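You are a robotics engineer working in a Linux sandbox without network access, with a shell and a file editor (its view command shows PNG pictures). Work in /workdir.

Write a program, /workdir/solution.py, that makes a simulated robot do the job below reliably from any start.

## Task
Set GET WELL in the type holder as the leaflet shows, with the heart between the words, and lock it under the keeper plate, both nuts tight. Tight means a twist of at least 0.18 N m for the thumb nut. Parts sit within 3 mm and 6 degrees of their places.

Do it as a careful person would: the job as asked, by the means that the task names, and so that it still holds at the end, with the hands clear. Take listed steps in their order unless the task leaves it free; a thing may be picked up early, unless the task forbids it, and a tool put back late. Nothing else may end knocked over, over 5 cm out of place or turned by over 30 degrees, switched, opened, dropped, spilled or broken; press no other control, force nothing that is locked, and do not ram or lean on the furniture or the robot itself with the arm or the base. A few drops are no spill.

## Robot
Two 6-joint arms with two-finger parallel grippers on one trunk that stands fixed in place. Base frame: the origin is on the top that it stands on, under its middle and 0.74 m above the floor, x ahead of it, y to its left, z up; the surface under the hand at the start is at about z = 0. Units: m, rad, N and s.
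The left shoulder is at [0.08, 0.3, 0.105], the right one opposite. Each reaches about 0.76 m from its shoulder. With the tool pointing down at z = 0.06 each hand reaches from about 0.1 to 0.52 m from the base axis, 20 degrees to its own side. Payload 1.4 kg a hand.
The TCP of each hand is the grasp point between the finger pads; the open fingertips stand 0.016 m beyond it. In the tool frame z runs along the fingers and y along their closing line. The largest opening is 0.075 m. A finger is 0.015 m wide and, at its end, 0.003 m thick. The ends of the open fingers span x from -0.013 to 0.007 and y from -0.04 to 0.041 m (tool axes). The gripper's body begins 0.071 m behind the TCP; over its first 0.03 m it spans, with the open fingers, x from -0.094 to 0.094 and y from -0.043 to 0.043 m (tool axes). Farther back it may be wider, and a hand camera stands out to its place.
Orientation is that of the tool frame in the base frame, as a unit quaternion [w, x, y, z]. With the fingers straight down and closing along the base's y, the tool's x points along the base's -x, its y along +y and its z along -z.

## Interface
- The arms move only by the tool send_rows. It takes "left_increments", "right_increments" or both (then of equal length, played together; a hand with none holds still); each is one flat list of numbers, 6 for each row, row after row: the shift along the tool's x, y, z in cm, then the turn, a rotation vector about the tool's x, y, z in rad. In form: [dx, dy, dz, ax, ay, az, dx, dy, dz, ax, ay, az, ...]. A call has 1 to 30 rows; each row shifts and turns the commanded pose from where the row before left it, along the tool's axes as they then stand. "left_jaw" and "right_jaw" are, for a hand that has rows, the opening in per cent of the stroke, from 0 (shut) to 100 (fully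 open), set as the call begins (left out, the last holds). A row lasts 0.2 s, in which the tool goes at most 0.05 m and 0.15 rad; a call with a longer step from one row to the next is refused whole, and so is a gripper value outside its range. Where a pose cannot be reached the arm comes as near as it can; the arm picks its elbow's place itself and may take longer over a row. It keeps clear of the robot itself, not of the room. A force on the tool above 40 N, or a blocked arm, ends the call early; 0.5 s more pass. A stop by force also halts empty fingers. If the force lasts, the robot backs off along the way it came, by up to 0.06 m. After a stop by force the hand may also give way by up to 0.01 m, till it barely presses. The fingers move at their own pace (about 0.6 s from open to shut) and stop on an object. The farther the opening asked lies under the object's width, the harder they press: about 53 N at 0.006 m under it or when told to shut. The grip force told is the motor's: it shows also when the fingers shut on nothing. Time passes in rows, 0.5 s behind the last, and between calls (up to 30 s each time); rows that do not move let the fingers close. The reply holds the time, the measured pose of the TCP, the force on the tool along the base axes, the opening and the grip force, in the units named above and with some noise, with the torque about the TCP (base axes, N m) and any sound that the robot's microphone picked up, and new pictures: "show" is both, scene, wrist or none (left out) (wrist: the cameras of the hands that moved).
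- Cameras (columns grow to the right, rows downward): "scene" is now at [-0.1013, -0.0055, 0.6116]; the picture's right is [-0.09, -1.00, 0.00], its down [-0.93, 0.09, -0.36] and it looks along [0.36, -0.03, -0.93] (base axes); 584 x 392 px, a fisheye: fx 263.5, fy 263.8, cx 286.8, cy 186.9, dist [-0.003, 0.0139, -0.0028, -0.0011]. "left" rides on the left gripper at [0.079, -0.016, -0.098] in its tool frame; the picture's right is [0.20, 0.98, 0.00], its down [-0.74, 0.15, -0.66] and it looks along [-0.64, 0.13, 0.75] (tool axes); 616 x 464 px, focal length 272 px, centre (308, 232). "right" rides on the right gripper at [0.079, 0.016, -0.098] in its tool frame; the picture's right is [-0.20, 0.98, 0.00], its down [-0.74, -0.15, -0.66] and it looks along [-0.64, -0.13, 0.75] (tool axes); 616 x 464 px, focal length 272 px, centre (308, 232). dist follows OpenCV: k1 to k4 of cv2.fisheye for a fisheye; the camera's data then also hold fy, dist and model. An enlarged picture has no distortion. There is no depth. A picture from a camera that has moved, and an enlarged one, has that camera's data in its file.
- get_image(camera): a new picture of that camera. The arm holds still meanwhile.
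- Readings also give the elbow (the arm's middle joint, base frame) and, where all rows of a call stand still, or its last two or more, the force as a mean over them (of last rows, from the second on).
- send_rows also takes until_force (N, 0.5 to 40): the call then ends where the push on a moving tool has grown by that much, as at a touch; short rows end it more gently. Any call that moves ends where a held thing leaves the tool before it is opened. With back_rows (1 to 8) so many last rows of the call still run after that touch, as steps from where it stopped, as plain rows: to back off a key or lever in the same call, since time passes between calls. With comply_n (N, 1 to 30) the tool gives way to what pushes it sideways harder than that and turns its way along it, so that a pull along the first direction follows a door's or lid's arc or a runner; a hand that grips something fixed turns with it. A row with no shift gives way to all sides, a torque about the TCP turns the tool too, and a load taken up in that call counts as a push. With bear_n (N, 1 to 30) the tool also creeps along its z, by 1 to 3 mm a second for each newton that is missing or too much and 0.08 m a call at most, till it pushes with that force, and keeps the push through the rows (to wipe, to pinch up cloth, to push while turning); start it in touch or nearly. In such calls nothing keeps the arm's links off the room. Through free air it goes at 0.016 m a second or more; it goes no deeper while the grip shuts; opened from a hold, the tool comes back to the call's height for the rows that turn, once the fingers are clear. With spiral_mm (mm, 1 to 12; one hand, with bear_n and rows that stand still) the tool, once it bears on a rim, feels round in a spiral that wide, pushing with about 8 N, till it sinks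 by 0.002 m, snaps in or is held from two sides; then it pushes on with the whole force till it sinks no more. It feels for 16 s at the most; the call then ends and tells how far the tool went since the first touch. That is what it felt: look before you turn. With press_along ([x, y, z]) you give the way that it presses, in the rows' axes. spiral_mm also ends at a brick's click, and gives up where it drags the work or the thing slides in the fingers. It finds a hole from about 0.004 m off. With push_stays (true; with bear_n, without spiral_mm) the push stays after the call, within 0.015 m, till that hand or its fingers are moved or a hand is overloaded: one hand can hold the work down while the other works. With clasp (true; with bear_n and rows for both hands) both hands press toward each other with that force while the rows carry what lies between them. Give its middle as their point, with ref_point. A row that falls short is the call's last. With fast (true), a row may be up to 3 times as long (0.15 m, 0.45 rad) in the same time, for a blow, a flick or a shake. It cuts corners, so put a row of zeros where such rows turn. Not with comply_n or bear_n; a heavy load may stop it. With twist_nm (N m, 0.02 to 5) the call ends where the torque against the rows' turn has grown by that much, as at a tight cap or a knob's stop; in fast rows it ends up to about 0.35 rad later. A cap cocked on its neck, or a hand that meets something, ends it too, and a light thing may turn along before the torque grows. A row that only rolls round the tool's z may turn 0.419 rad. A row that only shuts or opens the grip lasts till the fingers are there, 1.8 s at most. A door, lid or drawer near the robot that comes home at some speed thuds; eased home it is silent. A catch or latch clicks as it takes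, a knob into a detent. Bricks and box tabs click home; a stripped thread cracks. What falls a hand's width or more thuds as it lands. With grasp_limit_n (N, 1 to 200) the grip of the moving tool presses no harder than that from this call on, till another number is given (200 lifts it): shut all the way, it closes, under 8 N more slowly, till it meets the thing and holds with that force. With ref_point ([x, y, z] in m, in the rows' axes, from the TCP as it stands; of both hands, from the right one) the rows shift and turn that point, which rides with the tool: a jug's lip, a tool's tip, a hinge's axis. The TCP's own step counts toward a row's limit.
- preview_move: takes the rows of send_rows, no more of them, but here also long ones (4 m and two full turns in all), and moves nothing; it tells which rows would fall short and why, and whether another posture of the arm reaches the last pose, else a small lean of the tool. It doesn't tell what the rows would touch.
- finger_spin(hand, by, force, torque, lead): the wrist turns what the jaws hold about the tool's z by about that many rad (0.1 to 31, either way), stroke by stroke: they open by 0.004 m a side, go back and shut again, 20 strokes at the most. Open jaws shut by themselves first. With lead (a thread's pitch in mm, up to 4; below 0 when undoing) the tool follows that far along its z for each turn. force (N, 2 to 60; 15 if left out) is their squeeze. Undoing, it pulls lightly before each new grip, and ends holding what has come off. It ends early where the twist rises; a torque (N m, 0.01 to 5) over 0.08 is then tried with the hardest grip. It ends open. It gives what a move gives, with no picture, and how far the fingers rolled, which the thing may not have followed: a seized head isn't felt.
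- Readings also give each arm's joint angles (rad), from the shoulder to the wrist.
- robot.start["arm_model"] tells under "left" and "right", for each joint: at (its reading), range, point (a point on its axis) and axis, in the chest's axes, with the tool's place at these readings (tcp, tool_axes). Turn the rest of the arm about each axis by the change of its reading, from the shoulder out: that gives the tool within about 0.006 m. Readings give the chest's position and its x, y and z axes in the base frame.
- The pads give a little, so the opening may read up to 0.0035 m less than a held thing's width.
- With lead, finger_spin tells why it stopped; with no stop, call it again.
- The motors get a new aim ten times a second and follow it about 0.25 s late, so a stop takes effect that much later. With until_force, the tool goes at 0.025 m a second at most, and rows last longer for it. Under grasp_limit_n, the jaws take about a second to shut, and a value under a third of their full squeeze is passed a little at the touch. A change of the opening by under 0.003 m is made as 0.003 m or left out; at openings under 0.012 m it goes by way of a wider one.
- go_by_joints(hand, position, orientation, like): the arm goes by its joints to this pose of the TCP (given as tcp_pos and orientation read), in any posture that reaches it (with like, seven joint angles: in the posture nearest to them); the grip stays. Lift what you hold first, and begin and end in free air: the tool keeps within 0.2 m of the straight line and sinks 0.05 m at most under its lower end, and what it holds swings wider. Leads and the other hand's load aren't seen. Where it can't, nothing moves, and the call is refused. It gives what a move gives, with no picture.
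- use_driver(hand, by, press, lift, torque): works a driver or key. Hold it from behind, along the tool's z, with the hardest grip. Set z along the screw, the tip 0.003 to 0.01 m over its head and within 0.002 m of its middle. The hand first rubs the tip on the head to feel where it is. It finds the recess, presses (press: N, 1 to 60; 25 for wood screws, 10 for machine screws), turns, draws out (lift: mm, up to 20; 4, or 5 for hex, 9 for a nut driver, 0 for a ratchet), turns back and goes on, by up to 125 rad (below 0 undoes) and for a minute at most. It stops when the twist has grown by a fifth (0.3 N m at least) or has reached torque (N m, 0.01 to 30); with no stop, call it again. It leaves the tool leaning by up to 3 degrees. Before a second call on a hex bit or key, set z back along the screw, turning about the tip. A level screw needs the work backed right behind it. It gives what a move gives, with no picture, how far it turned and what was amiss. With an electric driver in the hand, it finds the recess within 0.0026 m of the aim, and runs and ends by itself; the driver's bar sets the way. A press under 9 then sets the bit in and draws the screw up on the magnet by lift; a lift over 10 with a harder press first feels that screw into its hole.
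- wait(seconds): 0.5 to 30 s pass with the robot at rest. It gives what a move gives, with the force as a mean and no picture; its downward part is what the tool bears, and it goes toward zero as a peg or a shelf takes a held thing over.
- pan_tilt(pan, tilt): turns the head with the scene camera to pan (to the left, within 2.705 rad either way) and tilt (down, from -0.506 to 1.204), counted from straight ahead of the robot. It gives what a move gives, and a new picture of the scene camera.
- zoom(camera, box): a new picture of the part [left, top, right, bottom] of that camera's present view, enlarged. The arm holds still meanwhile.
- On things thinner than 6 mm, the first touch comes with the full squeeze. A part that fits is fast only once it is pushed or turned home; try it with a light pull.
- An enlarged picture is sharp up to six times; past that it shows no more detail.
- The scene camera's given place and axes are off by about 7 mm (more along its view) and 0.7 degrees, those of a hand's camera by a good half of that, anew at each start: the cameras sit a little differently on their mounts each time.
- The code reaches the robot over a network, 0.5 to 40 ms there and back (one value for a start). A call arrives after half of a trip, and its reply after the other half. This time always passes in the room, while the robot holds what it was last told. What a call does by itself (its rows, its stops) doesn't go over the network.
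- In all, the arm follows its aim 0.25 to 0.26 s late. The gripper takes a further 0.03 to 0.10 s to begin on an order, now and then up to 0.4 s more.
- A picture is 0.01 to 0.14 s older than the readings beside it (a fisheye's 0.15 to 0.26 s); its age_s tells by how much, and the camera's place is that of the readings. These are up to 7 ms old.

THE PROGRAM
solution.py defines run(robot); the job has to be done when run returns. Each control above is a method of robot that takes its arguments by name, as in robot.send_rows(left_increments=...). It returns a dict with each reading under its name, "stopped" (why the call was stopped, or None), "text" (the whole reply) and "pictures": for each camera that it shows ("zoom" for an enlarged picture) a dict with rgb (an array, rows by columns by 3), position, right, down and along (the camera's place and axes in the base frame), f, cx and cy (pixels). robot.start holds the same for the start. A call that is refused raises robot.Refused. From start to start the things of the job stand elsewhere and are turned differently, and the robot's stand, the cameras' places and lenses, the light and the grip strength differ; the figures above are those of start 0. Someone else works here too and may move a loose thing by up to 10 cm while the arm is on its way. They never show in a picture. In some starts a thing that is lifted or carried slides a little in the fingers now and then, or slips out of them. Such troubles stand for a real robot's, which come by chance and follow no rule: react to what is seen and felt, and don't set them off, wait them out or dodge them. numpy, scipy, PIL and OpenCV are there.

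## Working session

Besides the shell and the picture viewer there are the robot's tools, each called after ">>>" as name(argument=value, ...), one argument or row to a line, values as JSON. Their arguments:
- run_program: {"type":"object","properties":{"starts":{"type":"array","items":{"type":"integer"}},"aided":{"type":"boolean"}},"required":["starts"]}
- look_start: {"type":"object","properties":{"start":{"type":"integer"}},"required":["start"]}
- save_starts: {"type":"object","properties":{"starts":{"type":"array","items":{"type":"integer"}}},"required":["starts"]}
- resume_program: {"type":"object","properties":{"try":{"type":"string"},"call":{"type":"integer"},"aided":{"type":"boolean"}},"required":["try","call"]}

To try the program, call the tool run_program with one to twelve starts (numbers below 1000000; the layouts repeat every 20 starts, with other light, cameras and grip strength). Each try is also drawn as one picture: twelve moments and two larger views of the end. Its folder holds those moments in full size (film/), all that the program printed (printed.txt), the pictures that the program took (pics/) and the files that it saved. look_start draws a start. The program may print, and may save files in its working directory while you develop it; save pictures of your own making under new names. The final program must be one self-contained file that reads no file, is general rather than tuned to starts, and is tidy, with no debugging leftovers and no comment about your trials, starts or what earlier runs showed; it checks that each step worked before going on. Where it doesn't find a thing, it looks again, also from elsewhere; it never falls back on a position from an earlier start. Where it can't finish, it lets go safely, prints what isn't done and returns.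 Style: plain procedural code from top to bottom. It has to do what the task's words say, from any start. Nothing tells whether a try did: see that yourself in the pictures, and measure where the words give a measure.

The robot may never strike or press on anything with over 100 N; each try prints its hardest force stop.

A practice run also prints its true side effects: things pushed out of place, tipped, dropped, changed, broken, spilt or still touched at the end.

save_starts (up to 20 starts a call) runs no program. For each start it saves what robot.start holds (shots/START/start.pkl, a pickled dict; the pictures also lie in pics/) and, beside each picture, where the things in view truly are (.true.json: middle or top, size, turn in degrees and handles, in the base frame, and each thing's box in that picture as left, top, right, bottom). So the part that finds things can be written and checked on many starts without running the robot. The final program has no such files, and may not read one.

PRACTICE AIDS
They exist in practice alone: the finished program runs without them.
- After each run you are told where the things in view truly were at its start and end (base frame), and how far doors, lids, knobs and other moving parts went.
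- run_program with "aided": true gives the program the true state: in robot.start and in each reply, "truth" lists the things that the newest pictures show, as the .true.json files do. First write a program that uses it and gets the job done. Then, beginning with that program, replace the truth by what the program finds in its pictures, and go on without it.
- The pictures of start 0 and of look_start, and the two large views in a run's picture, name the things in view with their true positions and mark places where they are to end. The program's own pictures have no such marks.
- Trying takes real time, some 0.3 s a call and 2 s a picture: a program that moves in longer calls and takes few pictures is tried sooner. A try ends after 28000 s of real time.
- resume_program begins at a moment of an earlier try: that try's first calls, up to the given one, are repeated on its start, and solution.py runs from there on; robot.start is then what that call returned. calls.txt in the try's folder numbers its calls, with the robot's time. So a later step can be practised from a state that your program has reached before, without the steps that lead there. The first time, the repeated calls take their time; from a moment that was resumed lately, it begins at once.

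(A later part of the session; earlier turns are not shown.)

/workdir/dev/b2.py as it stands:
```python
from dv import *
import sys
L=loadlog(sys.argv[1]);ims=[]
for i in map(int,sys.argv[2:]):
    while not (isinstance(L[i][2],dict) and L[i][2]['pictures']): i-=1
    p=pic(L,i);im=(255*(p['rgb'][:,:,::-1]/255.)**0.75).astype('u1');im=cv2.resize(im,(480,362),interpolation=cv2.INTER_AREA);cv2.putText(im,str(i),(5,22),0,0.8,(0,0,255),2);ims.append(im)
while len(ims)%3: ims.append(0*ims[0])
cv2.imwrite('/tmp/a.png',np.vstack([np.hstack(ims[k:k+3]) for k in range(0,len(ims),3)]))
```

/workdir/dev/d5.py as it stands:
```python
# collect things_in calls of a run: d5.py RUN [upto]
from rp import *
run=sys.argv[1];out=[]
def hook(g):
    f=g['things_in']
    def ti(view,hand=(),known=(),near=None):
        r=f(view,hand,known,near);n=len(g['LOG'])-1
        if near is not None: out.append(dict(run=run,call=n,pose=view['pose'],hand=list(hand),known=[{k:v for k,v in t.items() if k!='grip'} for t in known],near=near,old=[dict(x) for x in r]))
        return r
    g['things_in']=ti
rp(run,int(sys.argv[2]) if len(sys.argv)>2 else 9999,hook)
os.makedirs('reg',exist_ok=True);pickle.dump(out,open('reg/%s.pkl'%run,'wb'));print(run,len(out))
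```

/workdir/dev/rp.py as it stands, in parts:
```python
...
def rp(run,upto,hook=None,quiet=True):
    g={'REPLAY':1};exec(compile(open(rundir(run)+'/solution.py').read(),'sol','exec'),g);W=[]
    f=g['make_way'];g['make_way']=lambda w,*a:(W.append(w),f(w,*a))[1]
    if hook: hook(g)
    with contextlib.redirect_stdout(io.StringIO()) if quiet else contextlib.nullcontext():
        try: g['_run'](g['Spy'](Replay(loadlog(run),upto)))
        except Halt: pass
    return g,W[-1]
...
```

```bash
cd /workdir/runs && for s in 8 10; do echo "=== $s"; grep -v "sight\|^$" 031_start$s/printed.txt | awk '/DROP/{c++} {print}' | tail -n 75 | cut -c1-170; done
```

```text
=== 8
[313]  studied block:G 5
[314] grip block:G (273.5 -22.7 6.0 yaw -30.0 tilt 0.1) right w 18 set lean 0 play 7.0 calls 1
[317]   about G 0.92/2.25 [274 -23  18]!T
[317]  found True block:G (273.7 -22.7 5.9 yaw -30.1 tilt 0.1) s 0.84 m 2.25 0.92
[332]  picked 15 gap 17.3 held off [0.3 0.1 0.1] [-0.1 -0.  -0.1] True b0.90 b0.89 b0.89
[346]  sits True block:G [ 0.1  0.2 -0.2 -0.1 -0.1  0.1] ?0.83 ?0.84 b0.88
[347] grip block:E (369.9 -468.9 4.8 yaw -79.8 tilt 0.3) right w 16 relay lean 6 play 7.0 calls 1
[350]   about holder 0.00/0.00 [ 321 -183   23]! | E 0.95/2.26 [ 364 -471   18]!
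[350]  found True block:E (363.7 -470.7 6.1 yaw -80.1 tilt 0.2) s 0.86 m 2.26 0.95
[361]  picked 11 gap 15.5 held off [0.5 0.1 0.1] [0.1 0.1 0.1] True b0.84 b0.80 b0.88
[362]  spot (311.0 -445.0 5.0 yaw -119.9 tilt 0.1)
[369]  laid 8
[370] grip block:E (311.0 -445.0 5.0 yaw -119.8 tilt 0.1) right w 18 set lean 0 play 7.0 calls 1
[374]   about heart 0.97/2.24 [ 293 -499   18]! | E 0.94/2.28 [ 311 -445   18]!T
[374]  found True block:E (311.1 -445.0 6.0 yaw -119.7 tilt 0.0) s 0.88 m 2.28 0.94
[385]  picked 11 gap 17.3 held off [-0.3  0.1  0.1] [ 0.  -0.2  0.2] True b0.89 b0.87 b0.89
[388] ======== DROP E [12.01  0.06 53.72 -0.05  0.22]
Trying the E in pocket 2 again, as dropped.
[390] freed (325.8 -145.5 78.3 yaw -100.3 tilt 12.4)
[397]   about W 0.90/2.24 [ 507 -347   18]! | block/t129 0.00/1.39 [ 329 -135   17]
[402]   about block/t111 0.00/1.46 [ 321 -134   17]
[412]   about holder 0.00/0.00 [ 321 -182   23]! | L 0.94/2.27 [ 182 -344   13]! | E/t28 0.95/2.09 [ 323 -135   32]!
[413] grip block:E (322.6 -140.7 21.9 yaw 172.9 tilt 28.9) right w 16 relay lean 7 play 7.0 calls 1
[416]   about holder 0.00/0.00 [ 321 -183   23]! | E/t27 0.94/1.98 [ 323 -135   32]!T
[416]  found True block:E (322.6 -140.8 21.8 yaw 173.2 tilt 27.9) s 0.76 m 1.98 0.94
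[430]  picked 14 gap 15.5 held off [-1.3  0.1 -0.4] [-0.   1.2  0.4] True b0.52 b0.71 b0.75
[431]  spot (247.1 -125.0 5.1 yaw 120.3 tilt 0.3)
[439]  laid 9
[443]  found False block:None (322.6 -123.1 21.6 yaw -8.3 tilt 111.5) s 0.61 m 1.46 0.00
[447]  found False block:None (322.6 -123.1 21.6 yaw -8.3 tilt 111.5) s 0.61 m 1.46 0.00
[452]  found False block:None (322.6 -123.1 21.6 yaw -8.3 tilt 111.5) s 0.61 m 1.46 0.00
[452]  studied block:None 13
[453] grip block:E (247.1 -125.0 5.1 yaw 120.4 tilt 0.3) right w 18 set lean 0 play 7.0 calls 1
[456]   about E 0.95/2.28 [ 246 -124   18]!T
[456]  found True block:E (246.0 -124.2 6.1 yaw 120.3 tilt 0.1) s 0.89 m 2.28 0.95
[467]  picked 11 gap 17.3 held off [0.3 0.3 0.4] [ 0.7 -0.   0.1] True b0.87 b0.91 b0.91
[481]  sits True block:E [ 0.8 -0.2 -0.4 -0.2 -0.  -0. ] ?0.79 ?0.67 b0.86
[482] grip block:T (154.9 41.2 2.0 yaw -54.8 tilt 0.6) right w 18 set lean 1 play 7.0 calls 1
[485]   about holder 0.00/0.00 [ 321 -182   23]! | T 0.95/2.28 [159  47  12]!
[485]  found True block:T (158.7 46.7 0.0 yaw -55.3 tilt 0.2) s 0.87 m 2.28 0.95
[495]  picked 10 gap 17.3 held off [-0.6  0.1 -0.6] [ 0.2  0.1 -0.1] True b0.84 b0.86 b0.85
[498] ======== DROP T [-15.69  -3.53  63.85  -0.11  -0.02]
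Trying the T in pocket 3 again, as dropped.
[500] freed (322.2 -136.7 88.1 yaw -104.5 tilt 1.2)
[506]   about holder 0.00/0.00 [ 321 -183   23]!
[515]   about holder 0.00/0.00 [ 320 -183   23]!
[527] survey holder 0.00/0.00 [ 320 -183   23]! | plate 0.00/0.00 [ 431 -137   18] | heart 0.97/2.24 [ 293 -499   18]! | nut/t179 0.00/1.39 [ 363 -799   10] | L 0.94/2.27
[527] shift [10.52 -4.19  0.  ]
[532]   about nut 0.00/1.69 [ 399 -411   15]! | C 0.94/2.20 [ 326 -340   15]!
[539]   about C 0.93/2.32 [ 328 -337   18]!
[547]   about holder 0.00/0.00 [ 321 -183   23]!
[560]   about holder 0.00/0.00 [ 320 -183   23]!
[579]   about nut 0.00/1.61 [413 132  18]!
[588]   about F 0.93/2.32 [327  78  18]! | nut 0.00/1.72 [404 147  16]!
[595] grip block:None (185.6 141.2 9.6 yaw -20.6 tilt 91.5) right w 26 relay lean 23 play 7.0 calls 3
[599]   about block/t89 0.00/1.63 [187 137   9]!T
[599]  found True block:None (196.8 131.0 9.0 yaw -125.8 tilt 90.0) s 0.78 m 1.63 0.00
[600] grip block:None (196.8 131.0 9.0 yaw -125.8 tilt 90.0) right w 26 relay lean 18 play 7.0 calls 1
[604]   about block/t90 0.00/1.68 [187 137   8]!T
[604]  found True block:None (196.9 130.9 8.4 yaw -111.5 tilt 90.0) s 0.82 m 1.68 0.00
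[620]  picked 16 gap 25.2 held off [0.2 0.1 0.7] [-0.   0.1 -0.5] True b0.67 b0.50 b0.72
[621]  spot (257.3 -83.1 14.1 yaw -98.3 tilt 90.1)
[629]  laid 9
[630] grip block:None (257.3 -83.1 14.1 yaw -119.9 tilt 90.0) right w 26 relay lean 30 play 7.0 calls 1
[634]   about E/t90 0.93/2.24 [248 -76  15]!T
[634]  found True block:E (258.5 -82.3 14.6 yaw -46.8 tilt 90.3) s 0.90 m 2.24 0.93
[647] survey holder 0.00/0.00 [ 320 -183   23]! | plate 0.00/0.00 [ 431 -137   18] | heart 0.97/2.24 [ 293 -499   18]! | nut/t179 0.00/1.39 [ 363 -799   10] | L 0.94/2.27
[647] shift [10.52 -4.19  0.  ]
[666]   about holder 0.00/0.00 [ 321 -183   23]! | F 0.91/2.26 [336  62  18]!
[678]   about holder 0.00/0.00 [ 320 -183   23]!
[696]   about nut 0.00/1.61 [413 132  18]!
[704]   about L 0.93/2.28 [331  31  18]! | F 0.93/2.32 [327  78  18]! | nut 0.00/1.71 [403 148  16]!
FAILED the block is not to be found within reach
[709] freed None
calls 711 cpu 204
=== 10
[793]  found True block:W (424.7 -413.7 6.1 yaw -88.9 tilt 0.1) s 0.89 m 2.29 0.94
[809]  picked 16 gap 17.1 held off [ 0.6  0.  -0.2] [-0.4  0.2  0.4] True b0.83 b0.87 b0.89
[823]  sits True block:W [ 0.1  0.   0.1 -0.2 -0.1 -0.1] ?0.85 ?0.84 b0.85
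[836] survey holder 0.00/0.00 [ 231 -174   23]! | plate 0.00/0.00 [ 364 -138   18] | L 0.96/2.22 [ 341 -464   18]! | C 0.94/2.26 [ 270 -339   18]! | nut 0.00/1.71 [ 347 -
[836] shift [-6.65  0.8  -0.  ]
[857]   about holder 0.00/0.00 [ 231 -174   24]!
[863]   about holder 0.00/0.00 [ 231 -174   23]!
[874]   about block/t123 0.00/1.67 [ 347 -100   21]!
[891] grip block:None (336.7 -100.3 27.9 yaw 92.8 tilt 123.4) NONE calls 0
[897]   about block/t123 0.00/1.62 [347 -99  20]!T
[897]  found True block:None (337.1 -99.8 26.7 yaw 92.8 tilt 123.2) s 0.77 m 1.62 0.00
[901]   about block/t123 0.00/1.70 [347 -99  18]!T
[901]  found True block:None (337.2 -99.2 24.8 yaw 92.9 tilt 123.1) s 0.74 m 1.70 0.00
[906]   about holder 0.00/0.00 [ 231 -173   23]! | block/t122 0.00/1.64 [347 -99  20]!T
[906]  found True block:None (337.1 -100.0 26.3 yaw 93.4 tilt 122.2) s 0.69 m 1.64 0.00
[906]  studied block:None 15
[906] grip block:None (337.1 -100.0 26.3 yaw 93.4 tilt 122.2) NONE calls 0
[910]   about block/t122 0.00/1.62 [348 -99  19]!T
[910]  found True block:None (337.5 -99.6 25.9 yaw 92.6 tilt 123.0) s 0.77 m 1.62 0.00
[914]   about holder 0.00/0.00 [ 231 -174   23]! | block/t123 0.00/1.71 [347 -99  18]!T
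[914]  found True block:None (337.1 -99.2 24.8 yaw 92.9 tilt 123.0) s 0.75 m 1.71 0.00
[919]   about holder 0.00/0.00 [ 231 -173   23]! | block/t122 0.00/1.62 [347 -99  20]!T
[919]  found True block:None (337.1 -100.0 26.2 yaw 93.4 tilt 122.1) s 0.67 m 1.62 0.00
[919]  studied block:None 13
[919] grip block:None (337.1 -100.0 26.2 yaw 93.4 tilt 122.1) NONE calls 0
[923]   about block/t122 0.00/1.62 [348 -99  19]!T
[923]  found True block:None (337.5 -99.6 26.0 yaw 92.6 tilt 123.0) s 0.77 m 1.62 0.00
[927]   about holder 0.00/0.00 [ 231 -174   23]! | block/t122 0.00/1.68 [347 -99  18]!T
[927]  found True block:None (337.1 -99.2 24.7 yaw 92.8 tilt 122.8) s 0.72 m 1.68 0.00
[932]   about holder 0.00/0.00 [ 231 -173   23]! | block/t122 0.00/1.65 [ 347 -100   20]!T
[932]  found True block:None (337.2 -100.1 25.9 yaw 93.5 tilt 122.1) s 0.70 m 1.65 0.00
[932]  studied block:None 13
[932] grip block:None (337.2 -100.1 25.9 yaw 93.5 tilt 122.1) NONE calls 0
[936]   about block/t122 0.00/1.64 [347 -99  19]!T
[936]  found True block:None (337.4 -99.6 26.0 yaw 92.5 tilt 123.0) s 0.79 m 1.64 0.00
[940]   about holder 0.00/0.00 [ 231 -174   23]! | block/t123 0.00/1.69 [347 -99  18]!T
[940]  found True block:None (337.2 -99.2 24.8 yaw 92.9 tilt 123.1) s 0.74 m 1.69 0.00
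[945]   about holder 0.00/0.00 [ 231 -173   23]! | block/t121 0.00/1.61 [ 348 -100   19]!T
[945]  found True block:None (337.4 -100.4 25.0 yaw 93.4 tilt 122.0) s 0.66 m 1.61 0.00
[945]  studied block:None 13
[945] grip block:None (337.4 -100.4 25.0 yaw 93.4 tilt 122.0) NONE calls 0
[949]   about block/t122 0.00/1.63 [348 -99  19]!T
[949]  found True block:None (337.4 -99.7 25.9 yaw 92.6 tilt 122.9) s 0.78 m 1.63 0.00
[953]   about holder 0.00/0.00 [ 231 -174   23]! | block/t122 0.00/1.56 [347 -99  18]!T
[953]  found True block:None (337.1 -99.2 24.9 yaw 92.8 tilt 122.6) s 0.71 m 1.56 0.00
[958]   about holder 0.00/0.00 [ 231 -173   23]! | block/t122 0.00/1.59 [347 -99  20]!T
[958]  found True block:None (337.2 -100.2 25.9 yaw 93.7 tilt 122.3) s 0.64 m 1.59 0.00
[958]  studied block:None 13
[958] grip block:None (337.2 -100.2 25.9 yaw 93.7 tilt 122.3) NONE calls 0
[962]   about block/t122 0.00/1.61 [347 -99  20]!T
[962]  found True block:None (337.4 -99.7 26.1 yaw 92.7 tilt 123.0) s 0.76 m 1.61 0.00
[966]   about holder 0.00/0.00 [ 231 -174   23]! | block/t122 0.00/1.67 [347 -99  18]!T
[966]  found True block:None (337.1 -99.2 24.7 yaw 92.8 tilt 122.8) s 0.72 m 1.67 0.00
[971]   about holder 0.00/0.00 [ 231 -173   23]! | block/t122 0.00/1.63 [347 -99  20]!T
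[971]  found True block:None (337.2 -100.1 26.0 yaw 93.5 tilt 122.1) s 0.68 m 1.63 0.00
[971]  studied block:None 13
[971] grip block:None (337.2 -100.1 26.0 yaw 93.5 tilt 122.1) NONE calls 0
[975]   about block/t123 0.00/1.62 [348 -99  19]!T
[975]  found True block:None (337.5 -99.6 26.0 yaw 92.6 tilt 123.1) s 0.77 m 1.62 0.00
[979]   about holder 0.00/0.00 [ 231 -174   24]! | block/t123 0.00/1.70 [347 -99  18]!T
[979]  found True block:None (337.1 -99.2 24.8 yaw 92.9 tilt 123.1) s 0.74 m 1.70 0.00
[984]   about holder 0.00/0.00 [ 231 -173   23]! | block/t122 0.00/1.61 [347 -99  20]!T
[984]  found True block:None (337.1 -100.0 26.3 yaw 93.4 tilt 122.1) s 0.66 m 1.61 0.00
[984]  studied block:None 13
[984] grip block:None (337.1 -100.0 26.3 yaw 93.4 tilt 122.1) NONE calls 0
[988]   about block/t122 0.00/1.60 [347 -99  20]!T
[988]  found True block:None (337.3 -99.7 26.1 yaw 92.7 tilt 123.0) s 0.75 m 1.60 0.00
[992]   about holder 0.00/0.00 [ 231 -174   23]! | block/t122 0.00/1.68 [347 -99  18]!T
[992]  found True block:None (337.0 -99.2 24.8 yaw 92.9 tilt 122.7) s 0.73 m 1.68 0.00
[997]   about holder 0.00/0.00 [ 231 -173   23]! | block/t122 0.00/1.60 [347 -99  20]!T
[997]  found True block:None (337.2 -100.1 26.1 yaw 93.6 tilt 122.3) s 0.64 m 1.60 0.00
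[997]  studied block:None 13
FAILED the block is not to be found within reach
[999] freed None
calls 1001 cpu 435
```

```bash
cd /workdir/dev && python3 b2.py 031_start8 503 504 506 510 512 513 517 519 556; cp /tmp/a.png /tmp/a8.png; python3 b2.py 031_start10 894 897 901 906 823 874; grep -v "sight\|^$" ../runs/031_start10/printed.txt | grep -n "DROP\|Trying\|NONE" | head -30 | cut -c1-150; echo;  grep -v "sight\|^$" ../runs/031_start3/printed.txt | grep -n "DROP\|Trying\|NONE\|sits\|FAILED" | head -70 | cut -c1-150
```

```text
11:[80] ======== DROP G [ -2.8  -10.89  57.93  -0.26   0.02]
12:Trying the G in pocket 1 again, as dropped.
25:[148] ======== DROP E [-23.57   1.57  58.08  -0.31  -0.08]
26:Trying the E in pocket 2 again, as dropped.
57:[293] ======== DROP T [-2.49 -2.77 65.26  0.47  0.02]
58:Trying the T in pocket 3 again, as dropped.
107:[559] ======== DROP heart [-5.15  5.32 63.64  0.03  0.27]
108:Trying the heart in pocket 4 again, as dropped.
139:Trying the W in pocket 5 again, as the fingers have missed their hold.
145:[719] ======== DROP W [19.35  4.33 52.95 -0.14  0.26]
146:Trying the W in pocket 5 again, as dropped.
171:[891] grip block:None (336.7 -100.3 27.9 yaw 92.8 tilt 123.4) NONE calls 0
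179:[906] grip block:None (337.1 -100.0 26.3 yaw 93.4 tilt 122.2) NONE calls 0
187:[919] grip block:None (337.1 -100.0 26.2 yaw 93.4 tilt 122.1) NONE calls 0
195:[932] grip block:None (337.2 -100.1 25.9 yaw 93.5 tilt 122.1) NONE calls 0
203:[945] grip block:None (337.4 -100.4 25.0 yaw 93.4 tilt 122.0) NONE calls 0
211:[958] grip block:None (337.2 -100.2 25.9 yaw 93.7 tilt 122.3) NONE calls 0
219:[971] grip block:None (337.2 -100.1 26.0 yaw 93.5 tilt 122.1) NONE calls 0
227:[984] grip block:None (337.1 -100.0 26.3 yaw 93.4 tilt 122.1) NONE calls 0

29:[145] ======== DROP G [19.9   5.49 73.1   0.04 -0.04]
30:Trying the G in pocket 1 again, as dropped.
56:[250]  sits True block:G [ 0.5 -0.1 -0.1  0.4 -0.1 -0.4] ?0.82 ?0.89 b0.83
80:[338] ======== DROP E [-21.37  -1.07  44.79  -0.05  -0.16]
81:Trying the E in pocket 2 again, as dropped.
87:[355] grip block:None (287.3 -107.0 28.4 yaw -114.6 tilt 118.2) NONE calls 0
98:[383] grip block:None (288.2 -109.8 27.0 yaw -114.9 tilt 118.4) NONE calls 0
109:[412] grip block:None (289.8 -109.2 27.8 yaw -113.8 tilt 123.6) NONE calls 0
125:[461] grip block:G (320.9 -60.5 4.7 yaw -89.4 tilt 8.5) NONE calls 0
132:[477] grip block:None (276.8 -113.4 18.6 yaw -108.3 tilt 86.5) NONE calls 0
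143:[503] grip block:None (287.3 -106.8 28.5 yaw -113.4 tilt 120.0) NONE calls 0
154:[533] grip block:E (292.7 -129.2 17.1 yaw -115.0 tilt 66.2) NONE calls 0
172:[626]  sits True block:E [-0.  -0.3  0.6 -0.4  1.5  0.3] ?0.79 ?0.74 b0.60
195:[714] ======== DROP T [-8.89  5.75 57.84 -0.02  0.24]
196:Trying the T in pocket 3 again, as dropped.
227:Trying the T in pocket 3 again, as something lies in the way of the block.
242:Trying the T in pocket 3 again, as something lies in the way of the block.
254:[926] grip block:None (319.4 -88.9 18.2 yaw -1.3 tilt 101.3) NONE calls 0
263:Trying the T in pocket 3 again, as something lies in the way of the block.
275:[998] grip block:None (317.5 -88.6 17.8 yaw 0.7 tilt 101.3) NONE calls 0
284:Trying the T in pocket 3 again, as something lies in the way of the block.
299:Trying the T in pocket 3 again, as something lies in the way of the block.
314:Trying the T in pocket 3 again, as something lies in the way of the block.
329:Trying the T in pocket 3 again, as something lies in the way of the block.
344:Trying the T in pocket 3 again, as something lies in the way of the block.
359:Trying the T in pocket 3 again, as something lies in the way of the block.
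374:Trying the T in pocket 3 again, as something lies in the way of the block.
389:Trying the T in pocket 3 again, as something lies in the way of the block.
401:[1496] grip block:None (310.4 -97.1 33.2 yaw 88.1 tilt 142.7) NONE calls 0
410:Trying the T in pocket 3 again, as something lies in the way of the block.
422:[1570] grip block:None (310.4 -97.2 33.0 yaw 87.9 tilt 142.5) NONE calls 0
431:Trying the T in pocket 3 again, as something lies in the way of the block.
445:Trying the T in pocket 3 again, as something lies in the way of the block.
460:Trying the T in pocket 3 again, as something lies in the way of the block.
475:Trying the T in pocket 3 again, as something lies in the way of the block.
490:Trying the T in pocket 3 again, as something lies in the way of the block.
505:Trying the T in pocket 3 again, as something lies in the way of the block.
506:FAILED the T in pocket 3 takes too many tries
```

View /tmp/a8.png

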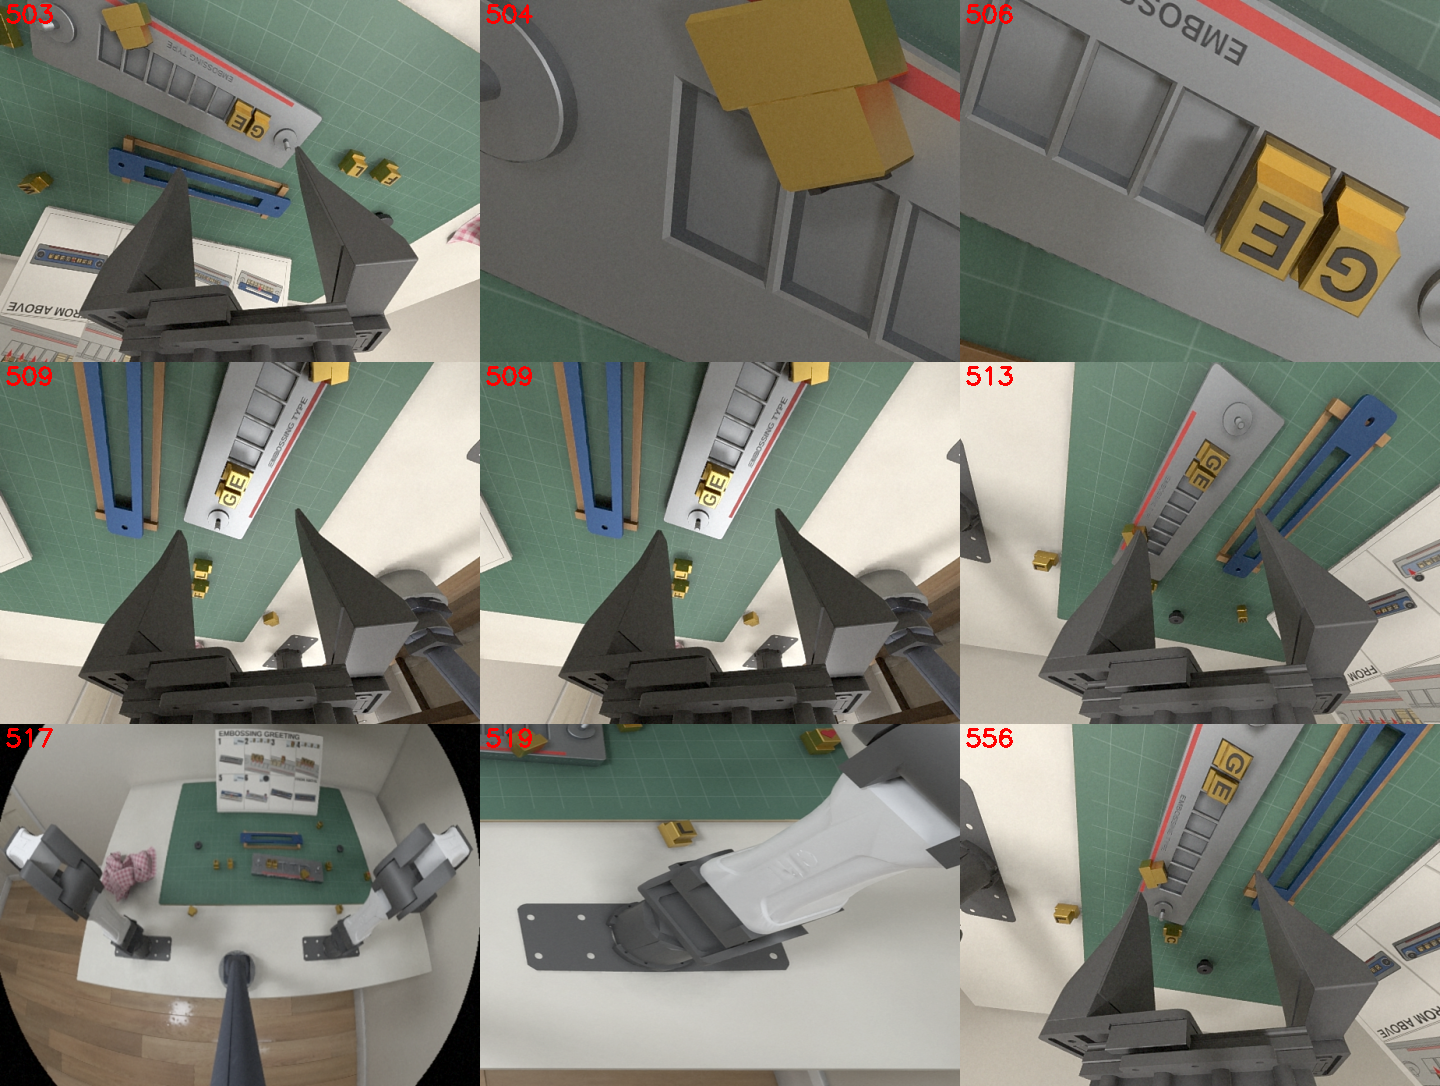

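View /tmp/a.png

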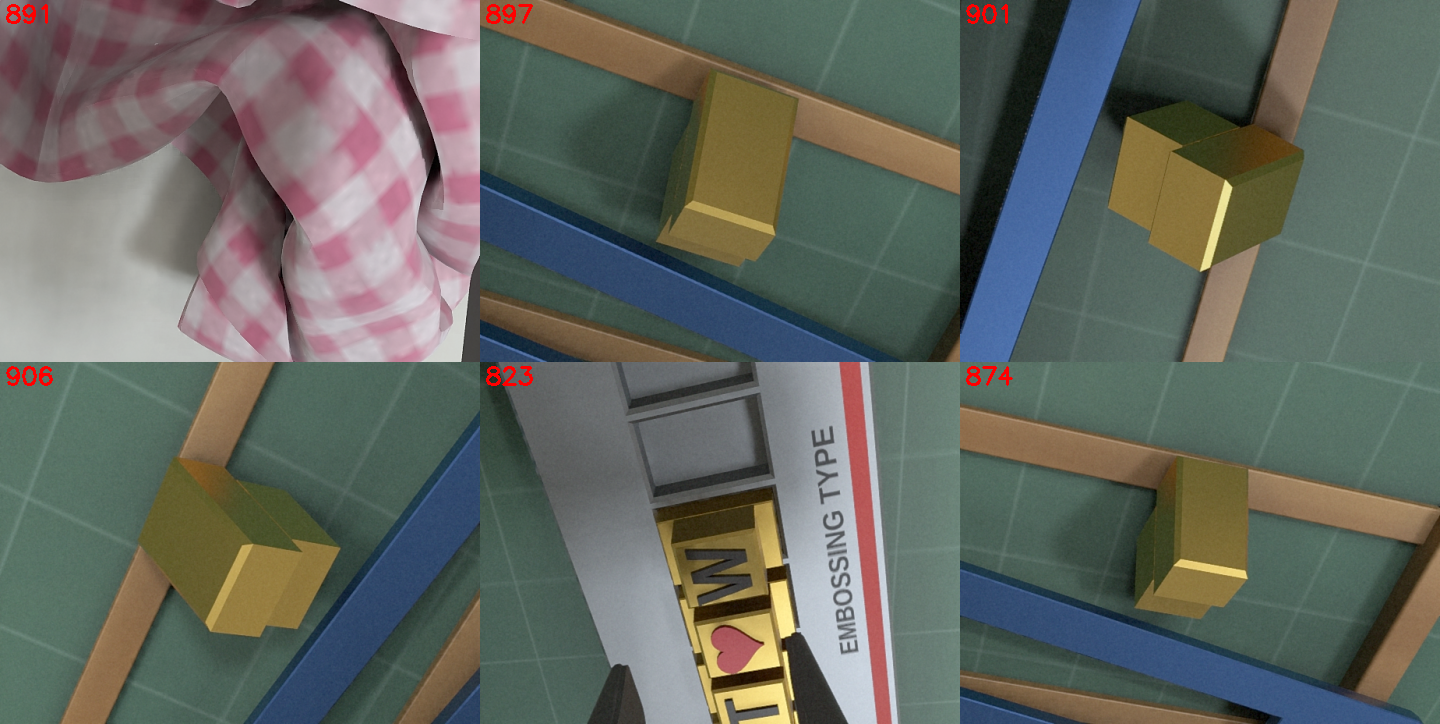

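```bash
cd /workdir/dev && grep -v "sight\|^$" ../runs/031_start3/printed.txt | sed -n '80,262p' | cut -c1-140 | grep -v "found False\|studied" | head -150; python3 b2.py 031_start3 345 349 353 460 530 626 722 726 731
```

```text
[338] ======== DROP E [-21.37  -1.07  44.79  -0.05  -0.16]
Trying the E in pocket 2 again, as dropped.
[340] freed (310.5 -57.6 66.1 yaw -93.1 tilt 8.9)
[346]   about E/t67 0.84/1.99 [310 -96  31]!
[349] grip block:E (312.1 -107.0 26.5 yaw -117.3 tilt 67.5) left w 18 relay lean 34 play 7.0 calls 3
[355]   about holder 0.00/0.00 [ 286 -133   23]! | block/t118 0.00/1.68 [ 287 -118   23]!T
[355]  found True block:None (287.3 -107.0 28.4 yaw -114.6 tilt 118.2) s 0.78 m 1.68 0.00
[355] grip block:None (287.3 -107.0 28.4 yaw -114.6 tilt 118.2) NONE calls 0
[363]   about holder 0.00/0.00 [ 312 -128   23]! | block/t66 0.00/1.70 [310 -96  32]!T
[363]  found True block:None (312.2 -107.2 27.1 yaw -116.3 tilt 66.6) s 0.77 m 1.70 0.00
[368]   about holder 0.00/0.00 [ 312 -129   23]! | block/t67 0.00/1.64 [310 -95  29]!T
[368]  found True block:None (312.5 -105.9 24.2 yaw -109.9 tilt 67.1) s 0.79 m 1.64 0.00
[375]   about holder 0.00/0.00 [ 312 -128   23]! | E/t66 0.87/2.06 [310 -96  31]!T
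[375]  found True block:E (312.1 -107.1 26.5 yaw -116.2 tilt 66.9) s 0.78 m 2.06 0.87
[377] grip block:E (312.1 -107.1 26.5 yaw -116.2 tilt 66.9) left w 18 relay lean 33 play 7.0 calls 2
[383]   about holder 0.00/0.00 [ 286 -133   23]! | block/t118 0.00/1.69 [ 288 -120   21]!T
[383]  found True block:None (288.2 -109.8 27.0 yaw -114.9 tilt 118.4) s 0.82 m 1.69 0.00
[383] grip block:None (288.2 -109.8 27.0 yaw -114.9 tilt 118.4) NONE calls 0
[392]   about holder 0.00/0.00 [ 312 -128   23]! | block/t66 0.00/1.70 [310 -96  32]!T
[392]  found True block:None (312.3 -107.2 27.1 yaw -116.2 tilt 66.6) s 0.77 m 1.70 0.00
[397]   about holder 0.00/0.00 [ 312 -129   23]! | block/t68 0.00/1.61 [309 -95  29]!T
[397]  found True block:None (311.8 -106.2 24.1 yaw -110.3 tilt 68.3) s 0.75 m 1.61 0.00
[405]   about E/t67 0.87/2.13 [309 -96  31]!T
[405]  found True block:E (311.4 -106.7 26.4 yaw -116.1 tilt 67.1) s 0.84 m 2.13 0.87
[407] grip block:E (311.4 -106.7 26.4 yaw -116.1 tilt 67.1) left w 18 relay lean 34 play 7.0 calls 2
[412]   about holder 0.00/0.00 [ 286 -133   23]! | block/t123 0.00/1.62 [ 287 -119   21]!T
[412]  found True block:None (289.8 -109.2 27.8 yaw -113.8 tilt 123.6) s 0.76 m 1.62 0.00
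[412] grip block:None (289.8 -109.2 27.8 yaw -113.8 tilt 123.6) NONE calls 0
[421]   about holder 0.00/0.00 [ 312 -128   23]! | block/t66 0.00/1.73 [310 -96  32]!T
[421]  found True block:None (312.4 -107.2 27.2 yaw -116.2 tilt 66.6) s 0.80 m 1.73 0.00
[426]   about holder 0.00/0.00 [ 312 -129   23]! | block/t60 0.00/1.59 [309 -94  29]!T
[426]  found True block:None (311.6 -104.6 22.8 yaw -100.6 tilt 60.7) s 0.73 m 1.59 0.00
[433]   about holder 0.00/0.00 [ 312 -128   23]! | E/t63 0.83/2.03 [310 -96  32]!T
[433]  found True block:E (312.1 -106.6 26.3 yaw -112.7 tilt 63.7) s 0.75 m 2.03 0.83
[434] grip block:E (312.1 -106.6 26.3 yaw -112.7 tilt 63.7) right w 18 relay lean 31 play 7.0 calls 1
[440]   about E/t65 0.86/2.05 [310 -96  31]!T
[440]  found True block:E (312.2 -106.8 25.9 yaw -114.9 tilt 65.7) s 0.78 m 2.05 0.86
[443] grip block:E (312.2 -106.8 25.9 yaw -114.9 tilt 65.7) left w 18 relay lean 32 play 7.0 calls 3
[448]   about holder 0.00/0.00 [ 286 -133   23]! | block/t120 0.00/1.64 [ 286 -115   22]!T
[448]  found True block:None (289.2 -105.7 28.2 yaw -113.6 tilt 120.7) s 0.76 m 1.64 0.00
[461] survey holder 0.00/0.00 [ 286 -133   23]! | plate 0.00/0.00 [ 429 -128   18] | heart 0.98/2.23 [ 273 -486   19] | L 0.97/2.20 [ 485 -3
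[461] shift [-1.02  2.96 -0.  ]
[461] grip block:G (320.9 -60.5 4.7 yaw -89.4 tilt 8.5) NONE calls 0
[469]   about holder 0.00/0.00 [ 312 -128   23]! | E/t63 0.82/1.88 [310 -96  30]!
[469]  found True block:E (312.9 -106.4 25.1 yaw -109.6 tilt 63.3) s 0.62 m 1.88 0.82
[472] grip block:E (312.9 -106.4 25.1 yaw -109.6 tilt 63.3) left w 18 relay lean 30 play 7.0 calls 3
[477]   about holder 0.00/0.00 [ 286 -133   23]! | block/t86 0.00/1.54 [ 288 -116   19]!
[477]  found True block:None (276.8 -113.4 18.6 yaw -108.3 tilt 86.5) s 0.74 m 1.54 0.00
[477] grip block:None (276.8 -113.4 18.6 yaw -108.3 tilt 86.5) NONE calls 0
[485]   about holder 0.00/0.00 [ 312 -128   23]! | block/t67 0.00/1.73 [310 -96  31]!
[485]  found True block:None (312.2 -107.3 26.6 yaw -117.4 tilt 67.2) s 0.81 m 1.73 0.00
[490]   about holder 0.00/0.00 [ 312 -129   23]! | block/t57 0.00/1.63 [309 -95  31]!
[490]  found True block:None (312.0 -104.5 24.4 yaw -95.2 tilt 57.7) s 0.74 m 1.63 0.00
[497]   about holder 0.00/0.00 [ 312 -128   23]! | E/t66 0.87/2.07 [310 -96  31]!
[497]  found True block:E (312.1 -107.0 26.5 yaw -116.2 tilt 66.9) s 0.79 m 2.07 0.87
[499] grip block:E (312.1 -107.0 26.5 yaw -116.2 tilt 66.9) left w 18 relay lean 33 play 7.0 calls 2
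[503]   about holder 0.00/0.00 [ 286 -133   23]! | block/t120 0.00/1.69 [ 287 -117   23]!
[503]  found True block:None (287.3 -106.8 28.5 yaw -113.4 tilt 120.0) s 0.77 m 1.69 0.00
[503] grip block:None (287.3 -106.8 28.5 yaw -113.4 tilt 120.0) NONE calls 0
[512]   about holder 0.00/0.00 [ 312 -128   23]! | block/t66 0.00/1.72 [310 -96  32]!
[512]  found True block:None (312.2 -107.1 27.1 yaw -116.1 tilt 66.4) s 0.79 m 1.72 0.00
[517]   about holder 0.00/0.00 [ 312 -129   23]! | block/t61 0.00/1.60 [309 -95  29]!
[517]  found True block:None (311.4 -104.8 22.8 yaw -100.1 tilt 61.6) s 0.75 m 1.60 0.00
[525]   about holder 0.00/0.00 [ 312 -128   23]! | E/t66 0.87/2.09 [310 -96  31]!
[525]  found True block:E (312.1 -107.0 26.7 yaw -116.3 tilt 67.0) s 0.81 m 2.09 0.87
[527] grip block:E (312.1 -107.0 26.7 yaw -116.3 tilt 67.0) left w 18 relay lean 34 play 7.0 calls 2
[533]   about holder 0.00/0.00 [ 286 -133   23]! | E/t66 0.73/1.91 [ 290 -119   22]!
[533]  found True block:E (292.7 -129.2 17.1 yaw -115.0 tilt 66.2) s 0.78 m 1.91 0.73
[533] grip block:E (292.7 -129.2 17.1 yaw -115.0 tilt 66.2) NONE calls 0
[540]   about holder 0.00/0.00 [ 312 -128   23]! | E/t66 0.73/1.72 [310 -96  32]!
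[540]  found True block:E (312.0 -107.3 26.9 yaw -116.2 tilt 66.6) s 0.79 m 1.72 0.73
[543] grip block:E (312.0 -107.3 26.9 yaw -116.2 tilt 66.6) left w 18 relay lean 33 play 7.0 calls 3
[548]   about holder 0.00/0.00 [ 286 -133   23]! | block/t83 0.00/1.56 [ 289 -122   19]!
[548]  found True block:None (277.8 -119.6 17.7 yaw 67.9 tilt 83.7) s 0.76 m 1.56 0.00
[556]   about heart 0.95/2.12 [ 268 -482   19]! | nut 0.00/1.67 [ 404 -399   17]! | E 0.96/2.24 [ 169 -463   12]!
[557] grip block:E (169.2 -462.6 0.0 yaw -8.2 tilt 0.2) right w 18 relay lean 0 play 7.0 calls 1
[560]   about E 0.95/2.26 [ 169 -463   12]!
[560]  found True block:E (169.1 -462.9 0.2 yaw -8.1 tilt 0.2) s 0.86 m 2.26 0.95
[573]  picked 13 gap 17.0 held off [-1.1  0.2 -0.2] [0.3 0.2 0. ] True b0.43 b0.49 b0.78
[574]  spot (263.0 -429.1 5.1 yaw -120.0 tilt 0.3)
[582]  laid 9
[583] grip block:E (263.0 -429.0 5.1 yaw -119.9 tilt 0.3) right w 18 set lean 0 play 7.0 calls 1
[587]   about E 0.94/2.29 [ 263 -428   18]!T
[587]  found True block:E (263.5 -428.3 6.2 yaw -119.5 tilt 0.0) s 0.89 m 2.29 0.94
[597]  picked 10 gap 17.0 held off [-0.2  0.1  0.2] [ 0.2 -0.1  0. ] True b0.88 b0.87 b0.88
[626]  sits True block:E [-0.  -0.3  0.6 -0.4  1.5  0.3] ?0.79 ?0.74 b0.60
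[629] grip block:T (423.8 212.0 6.2 yaw -116.5 tilt 0.3) left w 16 relay lean 6 play 7.0 calls 3
[632]   about holder 0.00/0.00 [ 312 -128   23]! | T 0.97/2.28 [406 208  18]!
[632]  found True block:T (405.9 207.5 6.4 yaw -117.5 tilt 0.3) s 0.86 m 2.28 0.97
[633] grip block:T (405.9 207.5 6.4 yaw -117.5 tilt 0.3) left w 16 relay lean 6 play 7.0 calls 1
[637]   about T 0.96/2.26 [406 208  17]!
[637]  found True block:T (405.9 207.7 4.8 yaw -117.2 tilt 0.2) s 0.83 m 2.26 0.96
[653]  picked 16 gap 15.4 held off [ 0.1  0.  -0. ] [-0.1 -0.2  0.2] True b0.84 b0.80 b0.84
[654]  spot (247.0 115.0 5.1 yaw -119.8 tilt 0.2)
[661]  laid 8
[664] grip block:T (246.9 115.0 5.1 yaw -119.9 tilt 0.3) right w 18 set lean 12 play 7.0 calls 3
[668]   about T 0.95/2.28 [271 119  18]!T
[668]  found True block:T (271.4 119.2 6.0 yaw -119.4 tilt 0.1) s 0.87 m 2.28 0.95
[669] grip block:T (271.4 119.2 6.0 yaw -119.4 tilt 0.1) right w 18 relay lean 24 play 7.0 calls 1
[672]   about T 0.92/2.24 [271 119  18]!T
[672]  found True block:T (271.4 119.2 6.0 yaw -119.5 tilt 0.0) s 0.84 m 2.24 0.92
[688]  picked 16 gap 17.0 held off [ 0.5  0.3 -0.2] [ 1.1  0.3 -0.4] True b0.61 b0.52 b0.72
[689]  spot (262.8 -348.8 5.3 yaw -119.9 tilt 1.3)
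[697]  laid 9
[698] grip block:T (262.7 -348.9 5.4 yaw -119.8 tilt 1.4) right w 18 set lean 1 play 7.0 calls 1
[701]   about T 0.96/2.27 [ 262 -349   18]!T
[701]  found True block:T (261.8 -348.6 6.0 yaw -120.2 tilt 0.1) s 0.86 m 2.27 0.96
[711]  picked 10 gap 17.0 held off [-0.1  0.2 -0.1] [ 0.4 -0.   0.1] True b0.86 b0.87 b0.87
[714] ======== DROP T [-8.89  5.75 57.84 -0.02  0.24]
Trying the T in pocket 3 again, as dropped.
[716] freed (319.1 -89.6 82.3 yaw -90.6 tilt 13.9)
[720]   about block/t102 0.00/1.39 [ 315 -101   19]
[725]   about holder 0.00/0.00 [ 312 -129   23]! | block/t87 0.00/1.75 [369 -75  14]!
[739] grip block:None (372.0 -86.5 13.2 yaw 93.1 tilt 87.5) right w 25 relay lean 3 play 7.0 calls 1
[743]   about holder 0.00/0.00 [ 311 -128   23]! | block/t89 0.00/1.68 [369 -75  14]!T | block/t100 0.00/1.34 [ 311 -101   23]
[743]  found True block:None (372.0 -86.7 14.1 yaw 32.5 tilt 89.9) s 0.69 m 1.68 0.00
[752]  picked 9 gap 24.3 held off [-0.2  0.2  0.4] [-0.2 -0.1  0.1] True b0.55 b0.60 b0.73
[753]  spot (269.0 -359.4 14.1 yaw -95.5 tilt 90.2)
[761]  laid 9
[775] grip block:None (269.0 -359.4 14.1 yaw -105.0 tilt 90.2) right w 26 relay lean 30 play 7.0 calls 1
[778]   about T/t90 0.95/2.23 [ 262 -349   15]!T
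[778]  found True block:T (268.5 -358.9 14.7 yaw -72.3 tilt 90.5) s 0.88 m 2.23 0.95
[779] grip block:T (268.5 -358.9 14.7 yaw -72.3 tilt 90.5) right w 26 relay lean 30 play 7.0 calls 1
[782]   about T/t90 0.95/2.21 [ 262 -349   15]!T
[782]  found True block:T (268.5 -359.0 14.7 yaw -94.0 tilt 90.3) s 0.84 m 2.21 0.95
[791]  picked 9 gap 25.0 held off [0.6 0.1 0.2] [ 0.1 -0.1 -0.2] True b0.80 b0.84 b0.90
[792]  spot (279.0 -305.5 8.1 yaw 89.8 tilt 21.9)
[799]  laid 8
[800] grip block:T (279.0 -300.9 5.1 yaw 89.7 tilt 0.3) right w 18 set lean 0 play 7.0 calls 1
[803]   about T 0.96/2.29 [ 280 -307   18]!T
[803]  found True block:T (280.5 -306.7 6.1 yaw 92.5 tilt 0.1) s 0.89 m 2.29 0.96
[816]  picked 13 gap 17.0 held off [ 0.3  0.1 -0.9] [ 0.1 -0.2  0.1] True b0.85 b0.88 b0.92
Trying the T in pocket 3 again, as something lies in the way of the block.
[825] freed None
[826]  spot (263.0 -365.0 5.1 yaw 150.3 tilt 0.3)
[834]  laid 9
[839]   about holder 0.00/0.00 [ 312 -128   23]! | T 0.96/2.00 [ 263 -365   17]T | block/t100 0.00/1.36 [ 319 -101   16]
[844]   about holder 0.00/0.00 [ 312 -129   23]!
[852]   about holder 0.00/0.00 [ 312 -128   23]! | block/t142 0.00/1.45 [ 312 -106   21]
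[866] grip block:T (263.0 -365.0 5.0 yaw 150.1 tilt 0.1) right w 18 set lean 0 play 7.0 calls 1
[869]   about holder 0.00/0.00 [ 312 -129   23]! | T 0.97/2.31 [ 262 -365   18]!T
[869]  found True block:T (262.2 -364.6 6.4 yaw 149.9 tilt 0.0) s 0.91 m 2.31 0.97
[879]  picked 10 gap 17.0 held off [0.2 0.2 0.2] [0.2 0.  0.1] True b0.87 b0.88 b0.90
Trying the T in pocket 3 again, as something lies in the way of the block.
[887] freed None
[888]  spot (263.0 -365.0 5.1 yaw 150.3 tilt 0.2)
[896]  laid 9
[901]   about holder 0.00/0.00 [ 312 -128   23]! | T 0.97/2.00 [ 263 -365   17]T | block/t101 0.00/1.42 [ 320 -101   15]
[906]   about holder 0.00/0.00 [ 312 -129   23]!
[912]   about holder 0.00/0.00 [ 311 -128   23]!
```

```bash
cd /workdir/dev && python3 b2.py 031_start3 345 354 355 626 720 838 844 851 852
```

```text
(no output)
```

View /tmp/a.png

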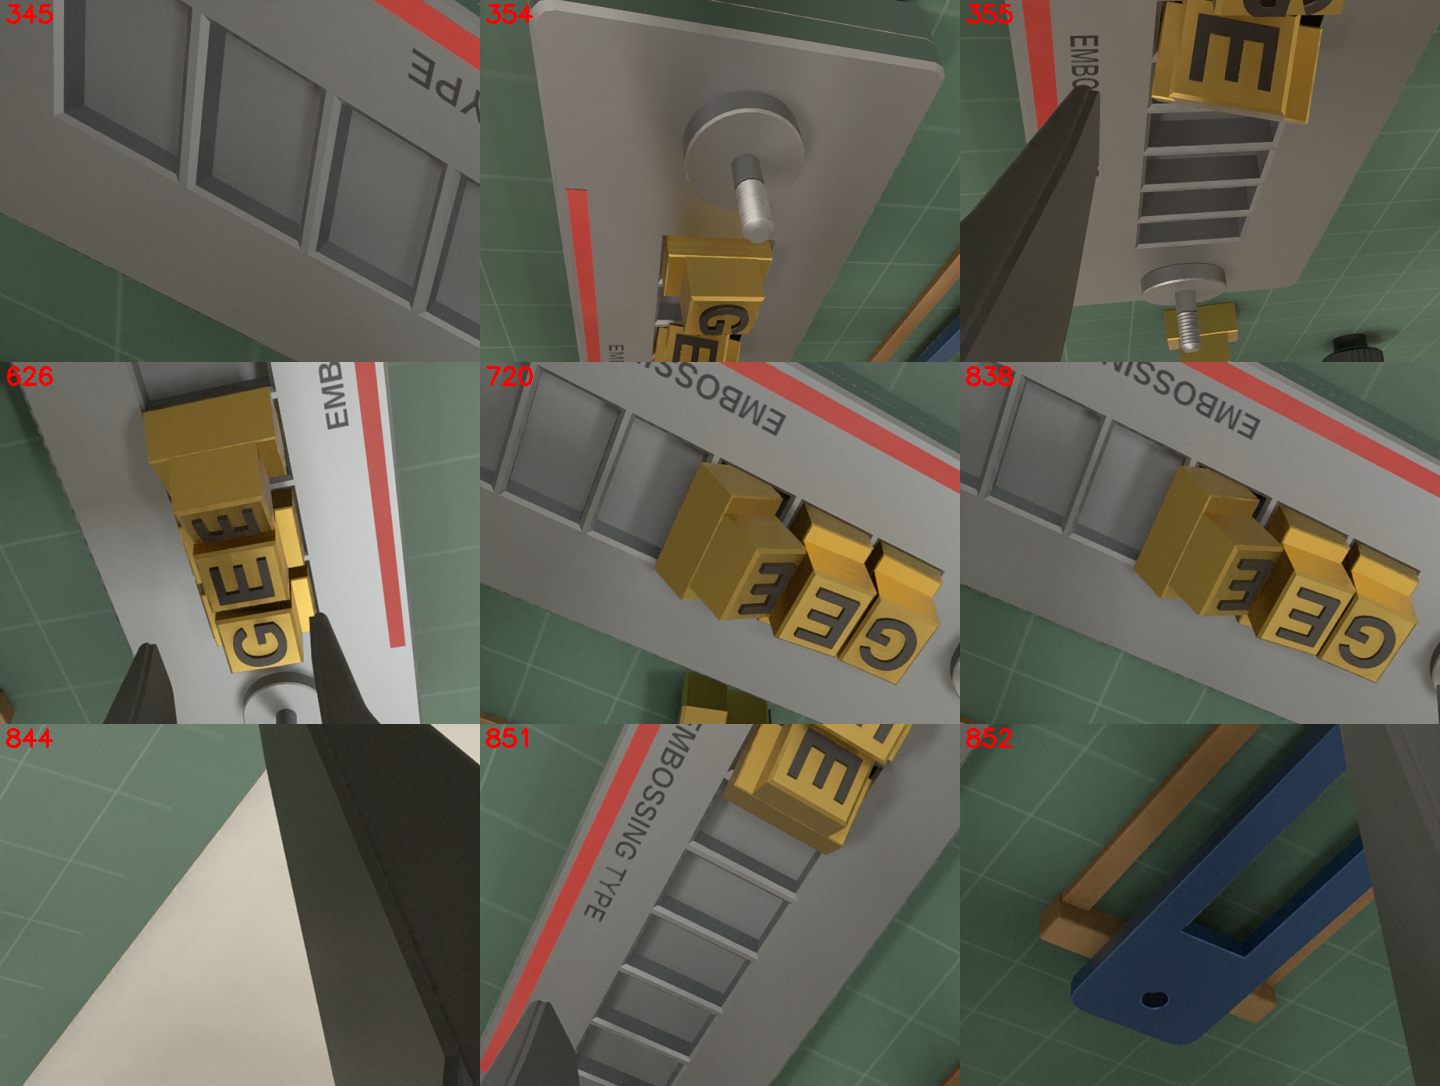

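```bash
cd /workdir/dev && sed -i "s/try: g\['_run'\](/try: g.get('experiment',g['_run'])(/" rp.py && export OMP_NUM_THREADS=1 OPENBLAS_NUM_THREADS=1
(python3 d5.py 031_start3 1000) > /tmp/r1.txt 2>&1 &
(python3 d5.py 031_start8 565; python3 d5.py 031_start62;  python3 d5.py 031_start10 910) > /tmp/r2.txt 2>&1 &
sleep 570; cat /tmp/r1.txt /tmp/r2.txt
```

```text
031_start3 155
031_start8 66
031_start62 110
```

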